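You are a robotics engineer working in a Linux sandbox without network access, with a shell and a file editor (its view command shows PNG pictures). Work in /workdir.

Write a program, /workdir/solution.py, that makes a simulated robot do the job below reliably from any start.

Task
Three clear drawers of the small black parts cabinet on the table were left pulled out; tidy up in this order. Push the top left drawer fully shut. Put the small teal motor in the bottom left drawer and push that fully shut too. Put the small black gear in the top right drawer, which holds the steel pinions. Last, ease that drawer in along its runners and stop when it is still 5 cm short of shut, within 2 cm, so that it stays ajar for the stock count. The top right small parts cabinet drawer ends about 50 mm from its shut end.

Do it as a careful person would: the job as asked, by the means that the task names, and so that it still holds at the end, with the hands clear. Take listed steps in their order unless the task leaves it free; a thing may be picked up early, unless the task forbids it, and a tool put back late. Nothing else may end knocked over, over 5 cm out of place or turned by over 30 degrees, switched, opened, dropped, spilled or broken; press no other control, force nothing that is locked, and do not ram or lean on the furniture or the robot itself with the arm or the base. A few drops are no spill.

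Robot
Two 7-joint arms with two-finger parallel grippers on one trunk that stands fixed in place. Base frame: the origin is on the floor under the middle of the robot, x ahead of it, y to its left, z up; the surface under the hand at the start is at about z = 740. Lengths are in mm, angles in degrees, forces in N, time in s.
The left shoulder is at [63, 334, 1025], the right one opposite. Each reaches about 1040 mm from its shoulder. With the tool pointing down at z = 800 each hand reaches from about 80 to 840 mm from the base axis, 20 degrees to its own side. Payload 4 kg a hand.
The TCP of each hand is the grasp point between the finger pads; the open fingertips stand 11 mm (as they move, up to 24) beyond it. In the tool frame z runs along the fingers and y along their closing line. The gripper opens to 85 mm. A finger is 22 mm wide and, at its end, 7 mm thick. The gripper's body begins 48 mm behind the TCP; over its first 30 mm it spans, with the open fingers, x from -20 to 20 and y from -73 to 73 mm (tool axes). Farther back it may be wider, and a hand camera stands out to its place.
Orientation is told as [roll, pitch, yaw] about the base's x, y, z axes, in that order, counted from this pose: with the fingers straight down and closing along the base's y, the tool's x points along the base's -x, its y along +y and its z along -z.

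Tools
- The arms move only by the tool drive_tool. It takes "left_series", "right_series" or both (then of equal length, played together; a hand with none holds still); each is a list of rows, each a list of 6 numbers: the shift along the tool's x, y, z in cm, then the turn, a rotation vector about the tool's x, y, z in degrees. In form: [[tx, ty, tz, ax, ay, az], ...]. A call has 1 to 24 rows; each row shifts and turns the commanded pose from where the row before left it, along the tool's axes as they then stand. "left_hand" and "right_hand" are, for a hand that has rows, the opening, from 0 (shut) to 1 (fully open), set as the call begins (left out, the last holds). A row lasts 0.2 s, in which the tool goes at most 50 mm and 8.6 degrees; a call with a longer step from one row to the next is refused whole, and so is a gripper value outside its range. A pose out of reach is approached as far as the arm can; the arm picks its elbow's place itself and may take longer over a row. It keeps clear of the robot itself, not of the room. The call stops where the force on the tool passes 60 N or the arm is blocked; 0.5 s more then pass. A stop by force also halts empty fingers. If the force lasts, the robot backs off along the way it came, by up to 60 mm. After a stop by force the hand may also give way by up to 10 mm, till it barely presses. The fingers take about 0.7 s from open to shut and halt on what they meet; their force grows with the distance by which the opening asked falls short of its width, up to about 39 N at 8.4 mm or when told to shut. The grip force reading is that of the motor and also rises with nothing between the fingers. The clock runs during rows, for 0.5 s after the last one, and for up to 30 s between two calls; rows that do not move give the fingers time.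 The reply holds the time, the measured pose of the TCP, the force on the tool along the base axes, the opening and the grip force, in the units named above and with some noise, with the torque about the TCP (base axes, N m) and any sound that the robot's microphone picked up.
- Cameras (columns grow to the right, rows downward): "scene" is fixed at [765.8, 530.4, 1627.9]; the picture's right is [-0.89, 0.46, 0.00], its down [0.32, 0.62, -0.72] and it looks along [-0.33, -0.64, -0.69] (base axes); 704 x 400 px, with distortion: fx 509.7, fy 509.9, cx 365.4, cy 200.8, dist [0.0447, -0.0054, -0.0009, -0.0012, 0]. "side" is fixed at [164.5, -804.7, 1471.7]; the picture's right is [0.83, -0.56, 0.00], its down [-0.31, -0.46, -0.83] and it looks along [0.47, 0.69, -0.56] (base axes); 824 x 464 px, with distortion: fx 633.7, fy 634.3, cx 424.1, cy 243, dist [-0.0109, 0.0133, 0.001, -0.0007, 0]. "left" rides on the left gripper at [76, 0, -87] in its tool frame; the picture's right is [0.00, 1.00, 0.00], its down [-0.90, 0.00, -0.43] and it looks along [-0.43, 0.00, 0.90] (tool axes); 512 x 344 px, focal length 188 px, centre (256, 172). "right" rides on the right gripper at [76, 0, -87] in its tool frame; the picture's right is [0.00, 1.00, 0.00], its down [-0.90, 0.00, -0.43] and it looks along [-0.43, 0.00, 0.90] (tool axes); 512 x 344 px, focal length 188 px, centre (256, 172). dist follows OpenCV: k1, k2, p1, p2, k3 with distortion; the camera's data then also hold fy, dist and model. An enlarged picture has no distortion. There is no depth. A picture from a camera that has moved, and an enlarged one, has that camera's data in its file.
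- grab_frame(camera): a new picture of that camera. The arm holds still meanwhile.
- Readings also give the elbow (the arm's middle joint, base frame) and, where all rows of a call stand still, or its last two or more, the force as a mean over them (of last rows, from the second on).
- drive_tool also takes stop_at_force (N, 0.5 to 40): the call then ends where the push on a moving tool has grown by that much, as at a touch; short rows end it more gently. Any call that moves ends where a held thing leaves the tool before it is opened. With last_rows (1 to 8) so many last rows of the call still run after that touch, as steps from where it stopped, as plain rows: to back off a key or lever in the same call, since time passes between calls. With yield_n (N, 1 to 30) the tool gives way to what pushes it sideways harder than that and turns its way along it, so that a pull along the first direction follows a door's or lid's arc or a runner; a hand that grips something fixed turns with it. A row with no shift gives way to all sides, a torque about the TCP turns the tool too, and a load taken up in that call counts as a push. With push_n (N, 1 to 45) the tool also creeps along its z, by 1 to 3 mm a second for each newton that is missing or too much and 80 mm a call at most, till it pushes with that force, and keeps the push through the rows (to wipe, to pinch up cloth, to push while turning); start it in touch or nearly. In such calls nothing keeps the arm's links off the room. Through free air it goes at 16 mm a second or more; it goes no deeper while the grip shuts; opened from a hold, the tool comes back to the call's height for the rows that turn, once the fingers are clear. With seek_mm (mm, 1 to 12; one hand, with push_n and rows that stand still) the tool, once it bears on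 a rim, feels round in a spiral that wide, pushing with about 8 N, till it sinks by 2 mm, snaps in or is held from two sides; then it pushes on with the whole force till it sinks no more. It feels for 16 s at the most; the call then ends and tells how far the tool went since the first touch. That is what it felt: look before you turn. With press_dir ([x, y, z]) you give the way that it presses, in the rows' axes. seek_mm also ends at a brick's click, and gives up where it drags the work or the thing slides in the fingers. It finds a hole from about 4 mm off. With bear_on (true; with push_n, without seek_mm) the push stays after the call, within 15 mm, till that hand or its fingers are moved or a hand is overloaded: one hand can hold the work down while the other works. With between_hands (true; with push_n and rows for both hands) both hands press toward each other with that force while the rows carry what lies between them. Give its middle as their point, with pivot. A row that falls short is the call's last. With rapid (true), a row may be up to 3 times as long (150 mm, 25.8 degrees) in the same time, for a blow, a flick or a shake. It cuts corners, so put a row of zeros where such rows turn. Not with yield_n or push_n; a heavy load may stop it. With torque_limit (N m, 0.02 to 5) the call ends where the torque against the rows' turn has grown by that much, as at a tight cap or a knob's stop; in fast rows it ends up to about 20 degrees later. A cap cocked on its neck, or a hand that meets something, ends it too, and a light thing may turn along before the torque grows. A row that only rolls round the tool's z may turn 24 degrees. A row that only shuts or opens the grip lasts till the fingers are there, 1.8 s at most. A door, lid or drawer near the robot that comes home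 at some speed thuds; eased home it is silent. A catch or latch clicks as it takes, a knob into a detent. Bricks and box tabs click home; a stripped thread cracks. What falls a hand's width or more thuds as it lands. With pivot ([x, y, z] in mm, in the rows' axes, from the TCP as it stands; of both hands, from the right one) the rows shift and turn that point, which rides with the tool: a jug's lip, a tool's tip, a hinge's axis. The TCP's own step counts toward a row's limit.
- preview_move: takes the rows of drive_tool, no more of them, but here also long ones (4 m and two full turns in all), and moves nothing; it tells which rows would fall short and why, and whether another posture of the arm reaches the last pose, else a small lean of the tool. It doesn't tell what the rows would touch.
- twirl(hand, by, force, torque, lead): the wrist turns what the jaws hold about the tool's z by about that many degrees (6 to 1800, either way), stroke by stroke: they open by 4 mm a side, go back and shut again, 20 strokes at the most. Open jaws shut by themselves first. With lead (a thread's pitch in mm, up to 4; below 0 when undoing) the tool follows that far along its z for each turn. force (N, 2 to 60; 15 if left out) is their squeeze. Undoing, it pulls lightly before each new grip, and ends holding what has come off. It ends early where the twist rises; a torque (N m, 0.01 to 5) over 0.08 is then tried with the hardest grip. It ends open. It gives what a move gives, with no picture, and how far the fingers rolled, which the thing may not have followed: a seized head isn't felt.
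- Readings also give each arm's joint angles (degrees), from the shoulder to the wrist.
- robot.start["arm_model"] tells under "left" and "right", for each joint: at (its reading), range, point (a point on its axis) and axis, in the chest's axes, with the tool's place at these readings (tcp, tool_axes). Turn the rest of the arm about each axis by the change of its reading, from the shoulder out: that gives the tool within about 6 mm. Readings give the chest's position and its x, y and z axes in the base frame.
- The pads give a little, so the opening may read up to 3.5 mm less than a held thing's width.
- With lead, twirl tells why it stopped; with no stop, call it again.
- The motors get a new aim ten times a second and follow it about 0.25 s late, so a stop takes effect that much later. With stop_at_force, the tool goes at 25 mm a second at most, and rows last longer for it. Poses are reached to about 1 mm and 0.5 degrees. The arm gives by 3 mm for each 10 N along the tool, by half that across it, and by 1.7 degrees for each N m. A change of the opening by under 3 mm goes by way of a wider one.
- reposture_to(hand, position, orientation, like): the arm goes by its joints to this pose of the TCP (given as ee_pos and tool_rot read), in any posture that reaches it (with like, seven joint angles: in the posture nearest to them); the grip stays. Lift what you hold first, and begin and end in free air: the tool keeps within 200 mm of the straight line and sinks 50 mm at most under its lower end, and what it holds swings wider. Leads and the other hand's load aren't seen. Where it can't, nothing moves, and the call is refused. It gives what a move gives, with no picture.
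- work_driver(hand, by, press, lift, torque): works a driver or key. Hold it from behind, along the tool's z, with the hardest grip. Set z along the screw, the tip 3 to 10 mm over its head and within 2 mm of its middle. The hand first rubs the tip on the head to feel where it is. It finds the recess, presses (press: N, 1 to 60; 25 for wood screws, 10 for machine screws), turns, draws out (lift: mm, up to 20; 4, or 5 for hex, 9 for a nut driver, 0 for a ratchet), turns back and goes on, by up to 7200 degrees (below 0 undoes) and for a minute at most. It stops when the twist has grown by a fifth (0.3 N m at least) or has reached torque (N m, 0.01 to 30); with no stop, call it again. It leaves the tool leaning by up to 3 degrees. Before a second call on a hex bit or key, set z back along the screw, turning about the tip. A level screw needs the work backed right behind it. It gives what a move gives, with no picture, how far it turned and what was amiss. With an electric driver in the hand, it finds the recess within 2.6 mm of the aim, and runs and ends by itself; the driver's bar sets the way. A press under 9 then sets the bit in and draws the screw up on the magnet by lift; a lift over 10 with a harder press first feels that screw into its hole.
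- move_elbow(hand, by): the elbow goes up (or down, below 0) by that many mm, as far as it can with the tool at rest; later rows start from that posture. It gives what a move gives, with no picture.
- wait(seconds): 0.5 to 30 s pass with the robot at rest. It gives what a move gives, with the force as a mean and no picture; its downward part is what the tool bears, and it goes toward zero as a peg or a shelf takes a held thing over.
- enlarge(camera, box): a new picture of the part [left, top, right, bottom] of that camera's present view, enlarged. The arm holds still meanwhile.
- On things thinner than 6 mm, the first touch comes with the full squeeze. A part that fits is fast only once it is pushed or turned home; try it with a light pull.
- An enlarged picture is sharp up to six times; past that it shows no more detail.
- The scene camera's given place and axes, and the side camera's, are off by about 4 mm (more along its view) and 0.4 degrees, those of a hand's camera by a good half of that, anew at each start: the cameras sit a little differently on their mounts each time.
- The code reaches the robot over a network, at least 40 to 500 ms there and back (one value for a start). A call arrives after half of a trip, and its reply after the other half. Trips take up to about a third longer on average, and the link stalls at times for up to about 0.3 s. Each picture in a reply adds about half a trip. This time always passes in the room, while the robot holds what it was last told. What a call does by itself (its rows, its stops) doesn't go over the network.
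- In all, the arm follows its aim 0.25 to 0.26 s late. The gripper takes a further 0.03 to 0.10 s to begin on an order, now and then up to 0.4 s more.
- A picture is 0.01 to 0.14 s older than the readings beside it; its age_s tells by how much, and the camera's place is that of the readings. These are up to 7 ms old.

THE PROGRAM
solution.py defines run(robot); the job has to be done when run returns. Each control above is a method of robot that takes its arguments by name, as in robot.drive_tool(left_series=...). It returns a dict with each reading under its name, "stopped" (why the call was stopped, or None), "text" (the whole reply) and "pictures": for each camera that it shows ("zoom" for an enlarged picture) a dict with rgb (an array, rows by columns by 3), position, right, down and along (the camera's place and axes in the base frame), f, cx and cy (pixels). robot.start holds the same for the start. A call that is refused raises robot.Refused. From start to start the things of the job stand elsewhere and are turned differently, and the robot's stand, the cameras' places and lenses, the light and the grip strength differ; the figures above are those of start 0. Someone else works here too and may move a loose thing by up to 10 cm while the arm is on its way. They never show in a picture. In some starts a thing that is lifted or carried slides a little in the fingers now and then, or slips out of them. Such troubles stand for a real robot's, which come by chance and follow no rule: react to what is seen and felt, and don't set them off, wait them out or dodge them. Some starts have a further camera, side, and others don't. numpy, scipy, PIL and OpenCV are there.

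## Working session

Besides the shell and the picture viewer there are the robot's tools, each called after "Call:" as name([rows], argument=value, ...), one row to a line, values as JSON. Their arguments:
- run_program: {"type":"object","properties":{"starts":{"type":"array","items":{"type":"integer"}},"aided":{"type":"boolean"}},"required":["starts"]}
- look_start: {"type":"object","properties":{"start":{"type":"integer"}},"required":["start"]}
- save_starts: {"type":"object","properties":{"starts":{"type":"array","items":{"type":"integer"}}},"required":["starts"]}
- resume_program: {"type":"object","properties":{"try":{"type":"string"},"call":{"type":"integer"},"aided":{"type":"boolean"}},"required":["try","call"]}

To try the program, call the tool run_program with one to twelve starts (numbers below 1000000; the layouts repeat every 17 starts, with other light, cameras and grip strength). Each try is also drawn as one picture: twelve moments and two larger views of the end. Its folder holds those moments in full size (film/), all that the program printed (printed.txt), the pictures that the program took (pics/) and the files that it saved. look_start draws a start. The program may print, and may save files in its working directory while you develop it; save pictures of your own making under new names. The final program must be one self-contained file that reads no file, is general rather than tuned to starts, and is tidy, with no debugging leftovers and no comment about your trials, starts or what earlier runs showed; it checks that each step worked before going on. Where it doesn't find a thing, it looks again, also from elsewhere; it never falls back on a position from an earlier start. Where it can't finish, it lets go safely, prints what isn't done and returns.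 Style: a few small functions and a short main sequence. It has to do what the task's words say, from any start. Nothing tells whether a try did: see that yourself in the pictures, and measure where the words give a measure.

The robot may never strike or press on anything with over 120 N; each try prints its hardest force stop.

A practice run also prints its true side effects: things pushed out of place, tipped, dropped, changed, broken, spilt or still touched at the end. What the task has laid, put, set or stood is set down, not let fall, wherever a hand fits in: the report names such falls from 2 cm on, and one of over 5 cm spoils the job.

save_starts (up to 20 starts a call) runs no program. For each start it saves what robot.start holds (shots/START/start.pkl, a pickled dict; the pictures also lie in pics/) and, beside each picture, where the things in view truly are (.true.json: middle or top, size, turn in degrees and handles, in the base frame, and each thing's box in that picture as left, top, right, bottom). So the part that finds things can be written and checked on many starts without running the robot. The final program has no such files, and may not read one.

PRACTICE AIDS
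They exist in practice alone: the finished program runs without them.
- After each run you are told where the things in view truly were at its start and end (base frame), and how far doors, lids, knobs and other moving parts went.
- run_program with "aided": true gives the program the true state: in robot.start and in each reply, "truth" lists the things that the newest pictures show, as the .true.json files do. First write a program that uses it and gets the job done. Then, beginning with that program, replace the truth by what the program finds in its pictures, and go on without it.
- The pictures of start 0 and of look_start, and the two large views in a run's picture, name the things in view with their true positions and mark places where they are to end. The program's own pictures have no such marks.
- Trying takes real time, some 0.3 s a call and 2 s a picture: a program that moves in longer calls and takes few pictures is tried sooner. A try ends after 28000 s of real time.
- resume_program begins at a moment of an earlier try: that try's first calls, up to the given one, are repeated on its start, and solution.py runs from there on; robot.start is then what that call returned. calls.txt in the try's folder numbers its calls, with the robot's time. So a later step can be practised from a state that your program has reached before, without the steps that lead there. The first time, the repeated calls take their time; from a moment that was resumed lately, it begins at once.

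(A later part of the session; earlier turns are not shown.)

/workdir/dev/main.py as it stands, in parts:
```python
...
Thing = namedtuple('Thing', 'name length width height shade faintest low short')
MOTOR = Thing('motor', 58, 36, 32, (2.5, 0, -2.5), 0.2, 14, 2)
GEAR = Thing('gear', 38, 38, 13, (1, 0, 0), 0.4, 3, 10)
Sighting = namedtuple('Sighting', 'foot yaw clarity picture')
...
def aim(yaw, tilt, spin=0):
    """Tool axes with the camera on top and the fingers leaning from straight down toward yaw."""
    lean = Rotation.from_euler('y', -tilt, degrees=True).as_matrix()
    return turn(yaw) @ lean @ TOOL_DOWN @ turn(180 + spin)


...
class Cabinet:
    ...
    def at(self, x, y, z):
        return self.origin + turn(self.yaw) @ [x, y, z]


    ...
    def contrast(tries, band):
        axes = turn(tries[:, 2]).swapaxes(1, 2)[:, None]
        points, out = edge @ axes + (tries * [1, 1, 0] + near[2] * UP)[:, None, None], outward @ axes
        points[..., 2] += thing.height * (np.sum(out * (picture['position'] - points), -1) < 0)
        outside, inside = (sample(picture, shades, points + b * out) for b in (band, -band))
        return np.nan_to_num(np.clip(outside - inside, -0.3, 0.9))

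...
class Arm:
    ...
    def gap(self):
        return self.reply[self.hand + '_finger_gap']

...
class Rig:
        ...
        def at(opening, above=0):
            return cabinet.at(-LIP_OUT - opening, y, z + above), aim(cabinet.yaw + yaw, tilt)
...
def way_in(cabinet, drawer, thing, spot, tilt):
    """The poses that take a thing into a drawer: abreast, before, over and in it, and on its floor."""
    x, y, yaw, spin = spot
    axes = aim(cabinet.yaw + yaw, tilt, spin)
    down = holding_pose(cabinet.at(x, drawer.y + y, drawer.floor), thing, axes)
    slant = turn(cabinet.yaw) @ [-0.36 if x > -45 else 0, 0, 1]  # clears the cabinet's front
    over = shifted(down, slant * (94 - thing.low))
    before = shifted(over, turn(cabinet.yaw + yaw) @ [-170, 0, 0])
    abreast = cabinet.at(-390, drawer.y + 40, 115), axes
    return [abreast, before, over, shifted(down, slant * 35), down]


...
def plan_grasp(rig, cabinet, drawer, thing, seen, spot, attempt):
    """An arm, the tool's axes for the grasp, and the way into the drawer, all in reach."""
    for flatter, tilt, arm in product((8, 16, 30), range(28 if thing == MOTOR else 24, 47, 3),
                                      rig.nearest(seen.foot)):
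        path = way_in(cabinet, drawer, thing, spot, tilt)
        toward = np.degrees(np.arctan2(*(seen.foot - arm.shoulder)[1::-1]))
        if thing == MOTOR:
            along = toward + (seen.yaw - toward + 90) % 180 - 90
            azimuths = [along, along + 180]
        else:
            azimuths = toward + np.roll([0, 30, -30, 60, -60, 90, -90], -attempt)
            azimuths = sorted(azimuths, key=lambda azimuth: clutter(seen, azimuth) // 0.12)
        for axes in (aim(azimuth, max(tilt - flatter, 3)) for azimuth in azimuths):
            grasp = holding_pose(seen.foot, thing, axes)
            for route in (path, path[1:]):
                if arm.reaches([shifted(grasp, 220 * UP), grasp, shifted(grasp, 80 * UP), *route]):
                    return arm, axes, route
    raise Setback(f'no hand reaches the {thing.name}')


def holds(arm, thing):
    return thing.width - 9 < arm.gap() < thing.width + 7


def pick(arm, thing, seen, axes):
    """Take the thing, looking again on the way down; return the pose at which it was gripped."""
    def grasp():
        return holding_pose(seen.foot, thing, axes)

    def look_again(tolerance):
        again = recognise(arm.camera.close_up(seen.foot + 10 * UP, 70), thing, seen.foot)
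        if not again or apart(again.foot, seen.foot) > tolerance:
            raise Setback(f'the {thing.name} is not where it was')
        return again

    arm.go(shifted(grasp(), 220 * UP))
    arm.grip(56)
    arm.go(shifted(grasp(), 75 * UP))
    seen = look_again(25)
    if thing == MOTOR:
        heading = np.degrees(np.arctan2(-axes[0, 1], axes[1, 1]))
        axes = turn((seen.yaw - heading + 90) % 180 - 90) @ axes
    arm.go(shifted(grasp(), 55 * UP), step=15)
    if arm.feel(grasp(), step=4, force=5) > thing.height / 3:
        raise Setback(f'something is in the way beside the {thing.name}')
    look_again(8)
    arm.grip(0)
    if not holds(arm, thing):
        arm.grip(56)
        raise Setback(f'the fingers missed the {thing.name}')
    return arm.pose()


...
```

```bash
cd /workdir && python - <<'E'
import re
s=open('dev/main.py').read()
s=re.sub(r"contrast\(fit\[None\], [0-9.]+\)","contrast(fit[None], 3)",s)
s=s.replace("(2.5, 0, -2.5), 0.2, 14, 2)","(2.5, 0, -2.5), 0.24, 14, 2)").replace("(1, 0, 0), 0.4, 3, 10)","(1, 0, 0), 0.45, 3, 10)")
s=s.replace("abreast = cabinet.at(-390, drawer.y + 40, 115), axes","abreast = cabinet.at(-390, drawer.y + 40, 110), aim(cabinet.yaw + yaw, 15, spin)")
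s=s.replace("azimuths = [along, along + 180]","azimuths = np.roll([along, along + 180], attempt // 3)")
s=s.replace("    look_again(8)\n","    look_again(thing.length / 4.5)\n")
s=s.replace("return thing.width - 9 < arm.gap() < thing.width + 7","return thing.width - 8 < arm.gap() < thing.width + 8")
open('dev/main.py','w').write(s)
E
cat dev/main.py dev/harness.py > solution.py; python -c "import solution" ; rm -f log.txt rec.pkl
cat > summ.sh <<'E'
#!/bin/bash
for d in runs/$1_start*; do echo "== $d"; grep -h "SETBACK\|REFUSED\|left the tool\|thud\|plan_grasp\|^find\|Traceback" $d/log.txt | grep -v "^SETBACK.*left the tool" | sed -E "s/j \[[^]]*\] elb [0-9]+//; s/'down', \[[^]]*\], //; s/\[#([0-9]+) [0-9.]+s\]/#\1/" | cut -c1-150; done
E
chmod +x summ.sh
```

```text
(no output)
```

Call:
run_program(starts=[57,58,61,62,63,64,65,66], aided=true)

```text
start 57: the program ran to its end; ended at 275 s after 162 calls; force stops 0; side effects: none; picture: runs/011_start57/film.png
truly, at the start (base frame, mm): top left small parts cabinet drawer middle [870.0, -73.0, 925.0], slid to 80.0 (shut 0.0, open 117.0); spare motor middle [426.0, 172.0, 756.0], turned -101.0 degrees; bottom left small parts cabinet drawer inside top [841.0, -73.0, 752.0], turned -90.0 degrees; bottom left small parts cabinet drawer middle [840.0, -73.0, 770.0], slid to 110.0 (shut 0.0, open 117.0); small spur gear middle [383.0, -48.0, 746.0], turned 2.0 degrees; top right small parts cabinet drawer inside top [841.0, -187.0, 906.0], turned -90.0 degrees; top right small parts cabinet drawer middle [840.0, -187.0, 925.0], slid to 110.0 (shut 0.0, open 117.0)
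truly, at the end (base frame, mm): top left small parts cabinet drawer middle [950.0, -73.0, 925.0], slid to -0.0 (shut 0.0, open 117.0); spare motor middle [932.0, -78.0, 768.0], turned -108.0 degrees; bottom left small parts cabinet drawer middle [950.0, -73.0, 770.0], slid to -0.0 (shut 0.0, open 117.0); small spur gear middle [912.0, -200.0, 913.0], turned -35.0 degrees; top right small parts cabinet drawer inside top [901.0, -187.0, 906.0], turned -90.0 degrees; top right small parts cabinet drawer middle [899.0, -187.0, 925.0], slid to 50.9 (shut 0.0, open 117.0)
truly, parts that move: top left small parts cabinet drawer slides from 0 (shut) to 117 (open) mm: 80 at the start, -0 to 80 on the way, -0 at the end; bottom left small parts cabinet drawer slides from 0 (shut) to 117 (open) mm: 110 at the start, -0 to 110 on the way, -0 at the end; top right small parts cabinet drawer slides from 0 (shut) to 117 (open) mm: 110 at the start, 50.9 to 111 on the way, 50.9 at the end; parts scale tare button slides from 0 (shut) to 2 (open) mm: -0 at the start, -0 to -0 on the way, -0 at the end; middle left small parts cabinet drawer slides from 0 (shut) to 117 (open) mm: 0 at the start, 0 to 0 on the way, 0 at the end; middle right small parts cabinet drawer slides from 0 (shut) to 117 (open) mm: 0 at the start, 0 to 0 on the way, 0 at the end
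Done; the top right drawer is open by 50 mm.

start 58: the program ran to its end; ended at 293 s after 187 calls; force stops 0; side effects: none; picture: runs/011_start58/film.png
truly, at the start (base frame, mm): top left small parts cabinet drawer middle [920.0, -23.0, 925.0], slid to 80.0 (shut 0.0, open 117.0); spare motor middle [464.0, 62.0, 756.0], turned 38.0 degrees; bottom left small parts cabinet drawer inside top [891.0, -23.0, 752.0], turned -90.0 degrees; bottom left small parts cabinet drawer middle [890.0, -23.0, 770.0], slid to 110.0 (shut 0.0, open 117.0); small spur gear middle [573.0, 70.0, 746.0], turned -149.0 degrees; top right small parts cabinet drawer inside top [891.0, -137.0, 906.0], turned -90.0 degrees; top right small parts cabinet drawer middle [890.0, -137.0, 925.0], slid to 110.0 (shut 0.0, open 117.0)
truly, at the end (base frame, mm): top left small parts cabinet drawer middle [1000.0, -23.0, 925.0], slid to -0.0 (shut 0.0, open 117.0); spare motor middle [982.0, -27.0, 768.0], turned 77.0 degrees; bottom left small parts cabinet drawer middle [1000.0, -23.0, 770.0], slid to -0.0 (shut 0.0, open 117.0); small spur gear middle [964.0, -150.0, 913.0], turned -179.0 degrees; top right small parts cabinet drawer inside top [952.0, -137.0, 906.0], turned -90.0 degrees; top right small parts cabinet drawer middle [950.0, -137.0, 925.0], slid to 49.8 (shut 0.0, open 117.0)
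truly, parts that move: top left small parts cabinet drawer slides from 0 (shut) to 117 (open) mm: 80 at the start, -0 to 80 on the way, -0 at the end; bottom left small parts cabinet drawer slides from 0 (shut) to 117 (open) mm: 110 at the start, -0 to 110 on the way, -0 at the end; top right small parts cabinet drawer slides from 0 (shut) to 117 (open) mm: 110 at the start, 49.8 to 114.5 on the way, 49.8 at the end; parts scale tare button slides from 0 (shut) to 2 (open) mm: -0 at the start, -0 to -0 on the way, -0 at the end; middle left small parts cabinet drawer slides from 0 (shut) to 117 (open) mm: 0 at the start, 0 to 0 on the way, 0 at the end
Done; the top right drawer is open by 49 mm.

start 61: the program ran to its end; ended at 270 s after 162 calls; force stops 0; side effects: none; picture: runs/011_start61/film.png
truly, at the start (base frame, mm): top left small parts cabinet drawer middle [920.0, -23.0, 925.0], slid to 80.0 (shut 0.0, open 117.0); spare motor middle [476.0, 210.0, 756.0], turned -162.0 degrees; bottom left small parts cabinet drawer inside top [891.0, -23.0, 752.0], turned -90.0 degrees; bottom left small parts cabinet drawer middle [890.0, -23.0, 770.0], slid to 110.0 (shut 0.0, open 117.0); small spur gear middle [399.0, 26.0, 746.0], turned 171.0 degrees; top right small parts cabinet drawer inside top [891.0, -137.0, 906.0], turned -90.0 degrees; top right small parts cabinet drawer middle [890.0, -137.0, 925.0], slid to 110.0 (shut 0.0, open 117.0)
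truly, at the end (base frame, mm): top left small parts cabinet drawer middle [1000.0, -23.0, 925.0], slid to -0.0 (shut 0.0, open 117.0); spare motor middle [984.0, -22.0, 768.0], turned -106.0 degrees; bottom left small parts cabinet drawer middle [1000.0, -23.0, 770.0], slid to -0.0 (shut 0.0, open 117.0); small spur gear middle [965.0, -149.0, 913.0], turned 159.0 degrees; top right small parts cabinet drawer inside top [948.0, -137.0, 906.0], turned -90.0 degrees; top right small parts cabinet drawer middle [946.0, -137.0, 925.0], slid to 53.5 (shut 0.0, open 117.0)
truly, parts that move: top left small parts cabinet drawer slides from 0 (shut) to 117 (open) mm: 80 at the start, -0 to 80 on the way, -0 at the end; bottom left small parts cabinet drawer slides from 0 (shut) to 117 (open) mm: 110 at the start, -0 to 110.4 on the way, -0 at the end; top right small parts cabinet drawer slides from 0 (shut) to 117 (open) mm: 110 at the start, 53.5 to 110.7 on the way, 53.5 at the end; parts scale tare button slides from 0 (shut) to 2 (open) mm: -0 at the start, -0 to -0 on the way, -0 at the end; middle left small parts cabinet drawer slides from 0 (shut) to 117 (open) mm: 0 at the start, 0 to 0 on the way, 0 at the end
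Done; the top right drawer is open by 55 mm.

start 62: the program ran to its end; ended at 321 s after 200 calls; force stops 0; side effects: none; picture: runs/011_start62/film.png
truly, at the start (base frame, mm): top left small parts cabinet drawer middle [770.0, 27.0, 925.0], slid to 80.0 (shut 0.0, open 117.0); spare motor middle [429.0, 281.0, 756.0], turned 62.0 degrees; bottom left small parts cabinet drawer inside top [742.0, 27.0, 752.0], turned -90.0 degrees; bottom left small parts cabinet drawer middle [740.0, 27.0, 770.0], slid to 110.0 (shut 0.0, open 117.0); small spur gear middle [352.0, 48.0, 746.0], turned 161.0 degrees; top right small parts cabinet drawer inside top [741.0, -87.0, 906.0], turned -90.0 degrees; top right small parts cabinet drawer middle [740.0, -87.0, 925.0], slid to 110.0 (shut 0.0, open 117.0); screw tub middle [530.0, 150.0, 758.0], turned -80.0 degrees
truly, at the end (base frame, mm): top left small parts cabinet drawer middle [850.0, 27.0, 925.0], slid to -0.0 (shut 0.0, open 117.0); spare motor middle [833.0, 21.0, 768.0], turned 72.0 degrees; bottom left small parts cabinet drawer middle [850.0, 27.0, 770.0], slid to -0.0 (shut 0.0, open 117.0); small spur gear middle [816.0, -97.0, 913.0], turned 83.0 degrees; top right small parts cabinet drawer middle [801.0, -87.0, 925.0], slid to 48.9 (shut 0.0, open 117.0); hand brush middle [560.0, -600.0, 999.0], turned -90.0 degrees
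truly, parts that move: top left small parts cabinet drawer slides from 0 (shut) to 117 (open) mm: 80 at the start, -0 to 80 on the way, -0 at the end; bottom left small parts cabinet drawer slides from 0 (shut) to 117 (open) mm: 110 at the start, -0 to 110.3 on the way, -0 at the end; top right small parts cabinet drawer slides from 0 (shut) to 117 (open) mm: 110 at the start, 48.9 to 110.3 on the way, 48.9 at the end; parts scale tare button slides from 0 (shut) to 2 (open) mm: -0 at the start, -0 to -0 on the way, -0 at the end; middle left small parts cabinet drawer slides from 0 (shut) to 117 (open) mm: 0 at the start, 0 to 0 on the way, 0 at the end
Done; the top right drawer is open by 48 mm.

start 63: the program ran to its end; ended at 335 s after 176 calls; force stops 0; side effects: none; picture: runs/011_start63/film.png
truly, at the start (base frame, mm): top left small parts cabinet drawer middle [920.0, 77.0, 925.0], slid to 80.0 (shut 0.0, open 117.0); spare motor middle [455.0, 145.0, 756.0], turned -154.0 degrees; bottom left small parts cabinet drawer inside top [892.0, 77.0, 752.0], turned -90.0 degrees; bottom left small parts cabinet drawer middle [890.0, 77.0, 770.0], slid to 110.0 (shut 0.0, open 117.0); small spur gear middle [557.0, 259.0, 746.0], turned 88.0 degrees; top right small parts cabinet drawer inside top [891.0, -37.0, 906.0], turned -90.0 degrees; top right small parts cabinet drawer middle [890.0, -37.0, 925.0], slid to 110.0 (shut 0.0, open 117.0)
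truly, at the end (base frame, mm): top left small parts cabinet drawer middle [1000.0, 77.0, 925.0], slid to -0.0 (shut 0.0, open 117.0); spare motor middle [984.0, 74.0, 768.0], turned -108.0 degrees; bottom left small parts cabinet drawer inside top [1002.0, 77.0, 752.0], turned -90.0 degrees; bottom left small parts cabinet drawer middle [1000.0, 77.0, 770.0], slid to -0.0 (shut 0.0, open 117.0); small spur gear middle [962.0, -52.0, 913.0], turned 41.0 degrees; top right small parts cabinet drawer inside top [950.0, -37.0, 906.0], turned -90.0 degrees; top right small parts cabinet drawer middle [949.0, -37.0, 925.0], slid to 51.2 (shut 0.0, open 117.0)
truly, parts that move: top left small parts cabinet drawer slides from 0 (shut) to 117 (open) mm: 80 at the start, -0 to 80 on the way, -0 at the end; bottom left small parts cabinet drawer slides from 0 (shut) to 117 (open) mm: 110 at the start, -0 to 110.4 on the way, -0 at the end; top right small parts cabinet drawer slides from 0 (shut) to 117 (open) mm: 110 at the start, 51.2 to 110 on the way, 51.2 at the end; parts scale tare button slides from 0 (shut) to 2 (open) mm: -0 at the start, -0 to -0 on the way, -0 at the end; middle left small parts cabinet drawer slides from 0 (shut) to 117 (open) mm: 0 at the start, 0 to 0 on the way, 0 at the end; middle right small parts cabinet drawer slides from 0 (shut) to 117 (open) mm: 0 at the start, 0 to 0 on the way, 0 at the end
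Done; the top right drawer is open by 52 mm.

start 64: the program ran to its end; ended at 314 s after 162 calls; force stops 0; side effects: none; picture: runs/011_start64/film.png
truly, at the start (base frame, mm): top left small parts cabinet drawer middle [870.0, -173.0, 925.0], slid to 80.0 (shut 0.0, open 117.0); spare motor middle [379.0, -121.0, 756.0], turned -69.0 degrees; bottom left small parts cabinet drawer inside top [841.0, -173.0, 752.0], turned -90.0 degrees; bottom left small parts cabinet drawer middle [840.0, -173.0, 770.0], slid to 110.0 (shut 0.0, open 117.0); small spur gear middle [498.0, -46.0, 746.0], turned 33.0 degrees; top right small parts cabinet drawer inside top [841.0, -287.0, 906.0], turned -90.0 degrees; top right small parts cabinet drawer middle [840.0, -287.0, 925.0], slid to 110.0 (shut 0.0, open 117.0)
truly, at the end (base frame, mm): top left small parts cabinet drawer middle [950.0, -173.0, 925.0], slid to -0.0 (shut 0.0, open 117.0); spare motor middle [933.0, -179.0, 768.0], turned -108.0 degrees; bottom left small parts cabinet drawer middle [950.0, -173.0, 770.0], slid to -0.0 (shut 0.0, open 117.0); small spur gear middle [911.0, -302.0, 913.0], turned 8.0 degrees; top right small parts cabinet drawer inside top [899.0, -287.0, 906.0], turned -90.0 degrees; top right small parts cabinet drawer middle [897.0, -287.0, 925.0], slid to 52.6 (shut 0.0, open 117.0)
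truly, parts that move: top left small parts cabinet drawer slides from 0 (shut) to 117 (open) mm: 80 at the start, -0 to 80 on the way, -0 at the end; bottom left small parts cabinet drawer slides from 0 (shut) to 117 (open) mm: 110 at the start, -0 to 110 on the way, -0 at the end; top right small parts cabinet drawer slides from 0 (shut) to 117 (open) mm: 110 at the start, 52.6 to 110.4 on the way, 52.6 at the end; parts scale tare button slides from 0 (shut) to 2 (open) mm: -0 at the start, -0 to -0 on the way, -0 at the end; middle left small parts cabinet drawer slides from 0 (shut) to 117 (open) mm: 0 at the start, 0 to 0 on the way, 0 at the end
Done; the top right drawer is open by 52 mm.

start 65: the program ran to its end; ended at 312 s after 185 calls; force stops 0; side effects: none; picture: runs/011_start65/film.png
truly, at the start (base frame, mm): top left small parts cabinet drawer middle [870.0, 327.0, 925.0], slid to 80.0 (shut 0.0, open 117.0); spare motor middle [524.0, 511.0, 756.0], turned -52.0 degrees; bottom left small parts cabinet drawer inside top [842.0, 327.0, 752.0], turned -90.0 degrees; bottom left small parts cabinet drawer middle [840.0, 327.0, 770.0], slid to 110.0 (shut 0.0, open 117.0); small spur gear middle [378.0, 380.0, 746.0], turned 150.0 degrees; top right small parts cabinet drawer inside top [842.0, 213.0, 906.0], turned -90.0 degrees; top right small parts cabinet drawer middle [840.0, 213.0, 925.0], slid to 110.0 (shut 0.0, open 117.0); hand brush middle [660.0, -300.0, 999.0], turned -90.0 degrees
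truly, at the end (base frame, mm): top left small parts cabinet drawer middle [950.0, 327.0, 925.0], slid to -0.0 (shut 0.0, open 117.0); spare motor middle [934.0, 323.0, 768.0], turned -109.0 degrees; bottom left small parts cabinet drawer inside top [952.0, 327.0, 752.0], turned -90.0 degrees; bottom left small parts cabinet drawer middle [950.0, 327.0, 770.0], slid to -0.0 (shut 0.0, open 117.0); small spur gear middle [917.0, 202.0, 913.0], turned 85.0 degrees; top right small parts cabinet drawer inside top [903.0, 213.0, 906.0], turned -90.0 degrees; top right small parts cabinet drawer middle [901.0, 213.0, 925.0], slid to 48.7 (shut 0.0, open 117.0); hand brush middle [660.0, -300.0, 999.0], turned -90.0 degrees
truly, parts that move: top left small parts cabinet drawer slides from 0 (shut) to 117 (open) mm: 80 at the start, -0 to 80 on the way, -0 at the end; bottom left small parts cabinet drawer slides from 0 (shut) to 117 (open) mm: 110 at the start, -0 to 110 on the way, -0 at the end; top right small parts cabinet drawer slides from 0 (shut) to 117 (open) mm: 110 at the start, 48.7 to 110 on the way, 48.7 at the end; parts scale tare button slides from 0 (shut) to 2 (open) mm: -0 at the start, -0 to -0 on the way, -0 at the end; middle left small parts cabinet drawer slides from 0 (shut) to 117 (open) mm: 0 at the start, 0 to 0 on the way, 0 at the end; bottom right small parts cabinet drawer slides from 0 (shut) to 117 (open) mm: 0 at the start, 0 to 0 on the way, 0 at the end; middle right small parts cabinet drawer slides from 0 (shut) to 117 (open) mm: 0 at the start, 0 to 0 on the way, 0 at the end
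Done; the top right drawer is open by 50 mm.

start 66: the program ran to its end; ended at 316 s after 162 calls; force stops 0; side effects: none; picture: runs/011_start66/film.png
truly, at the start (base frame, mm): top left small parts cabinet drawer middle [870.0, -173.0, 925.0], slid to 80.0 (shut 0.0, open 117.0); spare motor middle [375.0, -40.0, 756.0], turned 71.0 degrees; bottom left small parts cabinet drawer inside top [841.0, -173.0, 752.0], turned -90.0 degrees; bottom left small parts cabinet drawer middle [840.0, -173.0, 770.0], slid to 110.0 (shut 0.0, open 117.0); small spur gear middle [528.0, -104.0, 746.0], turned 25.0 degrees; top right small parts cabinet drawer inside top [841.0, -287.0, 906.0], turned -90.0 degrees; top right small parts cabinet drawer middle [840.0, -287.0, 925.0], slid to 110.0 (shut 0.0, open 117.0)
truly, at the end (base frame, mm): top left small parts cabinet drawer middle [950.0, -173.0, 925.0], slid to -0.0 (shut 0.0, open 117.0); spare motor middle [936.0, -179.0, 768.0], turned 72.0 degrees; bottom left small parts cabinet drawer middle [950.0, -173.0, 770.0], slid to -0.0 (shut 0.0, open 117.0); small spur gear middle [913.0, -301.0, 913.0], turned -20.0 degrees; top right small parts cabinet drawer inside top [900.0, -287.0, 906.0], turned -90.0 degrees; top right small parts cabinet drawer middle [899.0, -287.0, 925.0], slid to 51.3 (shut 0.0, open 117.0)
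truly, parts that move: top left small parts cabinet drawer slides from 0 (shut) to 117 (open) mm: 80 at the start, -0 to 80 on the way, -0 at the end; bottom left small parts cabinet drawer slides from 0 (shut) to 117 (open) mm: 110 at the start, -0 to 110 on the way, -0 at the end; top right small parts cabinet drawer slides from 0 (shut) to 117 (open) mm: 110 at the start, 51.3 to 113.1 on the way, 51.3 at the end; parts scale tare button slides from 0 (shut) to 2 (open) mm: -0 at the start, -0 to -0 on the way, -0 at the end; middle left small parts cabinet drawer slides from 0 (shut) to 117 (open) mm: 0 at the start, 0 to 0 on the way, 0 at the end; middle right small parts cabinet drawer slides from 0 (shut) to 117 (open) mm: 0 at the start, 0 to 0 on the way, 0 at the end
Done; the top right drawer is open by 52 mm.
```

```bash
cd /workdir; ./summ.sh 011; ls runs | tail -20
```

```text
== runs/011_start57
find#53 ([422.0, 174.5, 740.0], -9.5, ([426.0, 172.0, 756.0], -101.0, 0))
plan_grasp#54 ('right', 'az', -9, 'lean', 20, 'tilt', 15, 'legs', 5)
find#115 ([381.5, -47.5, 740.0], -8.0, ([383.0, -48.0, 746.0], 2.0, 0))
plan_grasp#116 ('right', 'az', 42, 'lean', 16, 'tilt', 15, 'legs', 5)
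== runs/011_start58
find#53 ([463.0, 60.0, 740.0], -52.5, ([464.0, 62.0, 756.0], 38.0, 0))
plan_grasp#54 ('left', 'az', -52, 'lean', 26, 'tilt', 15, 'legs', 5)
SETBACK the motor is not where it was
find#78 ([493.0, 137.5, 740.0], -58.0, ([495.0, 139.0, 756.0], 32.0, 0))
plan_grasp#79 ('left', 'az', -58, 'lean', 26, 'tilt', 15, 'legs', 5)
find#140 ([572.0, 68.5, 740.0], -12.0, ([573.0, 70.0, 746.0], -149.0, 0))
plan_grasp#141 ('right', 'az', 38, 'lean', 25, 'tilt', 15, 'legs', 5)
== runs/011_start61
find#53 ([475.0, 208.0, 740.0], -71.0, ([476.0, 210.0, 756.0], -162.0, 0))
plan_grasp#54 ('left', 'az', -71, 'lean', 26, 'tilt', 15, 'legs', 5)
find#115 ([398.5, 27.5, 740.0], -2.0, ([399.0, 26.0, 746.0], 171.0, 0))
plan_grasp#116 ('right', 'az', 17, 'lean', 25, 'tilt', 15, 'legs', 5)
== runs/011_start62
find#62 ([428.5, 279.5, 740.0], -28.0, ([429.0, 281.0, 756.0], 62.0, 0))
plan_grasp#63 ('left', 'az', -28, 'lean', 20, 'tilt', 15, 'legs', 5)
find#124 ([350.5, 47.5, 740.0], -12.0, ([352.0, 48.0, 746.0], 161.0, 0))
plan_grasp#125 ('left', 'az', -45, 'lean', 16, 'tilt', 15, 'legs', 5)
SETBACK the gear is not where it was
find#153 ([300.0, -39.5, 740.0], 6.0, ([303.0, -39.0, 746.0], 164.0, 0))
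plan_grasp#154 ('right', 'az', 81, 'lean', 16, 'tilt', 15, 'legs', 5)
== runs/011_start63
find#53 ([452.5, 146.5, 740.0], -63.5, ([455.0, 145.0, 756.0], -154.0, 0))
plan_grasp#54 ('left', 'az', -64, 'lean', 20, 'tilt', 15, 'legs', 5)
find#129 ([556.0, 259.0, 740.0], 8.0, ([557.0, 259.0, 746.0], 88.0, 0))
plan_grasp#130 ('right', 'az', 50, 'lean', 34, 'tilt', 15, 'legs', 5)
== runs/011_start64
find#53 ([377.0, -120.0, 740.0], 20.5, ([379.0, -121.0, 756.0], -69.0, 0))
plan_grasp#54 ('right', 'az', 20, 'lean', 20, 'tilt', 15, 'legs', 5)
find#115 ([498.5, -45.0, 740.0], -6.0, ([498.0, -46.0, 746.0], 33.0, 0))
plan_grasp#116 ('right', 'az', 34, 'lean', 16, 'tilt', 15, 'legs', 5)
== runs/011_start65
find#62 ([523.5, 512.0, 740.0], 37.5, ([524.0, 511.0, 756.0], -52.0, 0))
plan_grasp#63 ('left', 'az', 38, 'lean', 20, 'tilt', 15, 'legs', 5)
find#138 ([380.5, 378.5, 740.0], 6.0, ([378.0, 380.0, 746.0], 150.0, 0))
plan_grasp#139 ('left', 'az', 68, 'lean', 16, 'tilt', 15, 'legs', 5)
== runs/011_start66
find#53 ([375.5, -45.0, 740.0], -19.0, ([375.0, -40.0, 756.0], 71.0, 0))
plan_grasp#54 ('right', 'az', -19, 'lean', 20, 'tilt', 15, 'legs', 5)
find#115 ([527.5, -109.5, 740.0], -6.0, ([528.0, -104.0, 746.0], 25.0, 0))
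plan_grasp#116 ('right', 'az', 56, 'lean', 16, 'tilt', 15, 'legs', 5)
009_start34
009_start35
009_start36
009_start37
009_start38
009_start39
010_start51
010_start52
010_start53
010_start54
010_start56
010_start60
011_start57
011_start58
011_start61
011_start62
011_start63
011_start64
011_start65
011_start66
```

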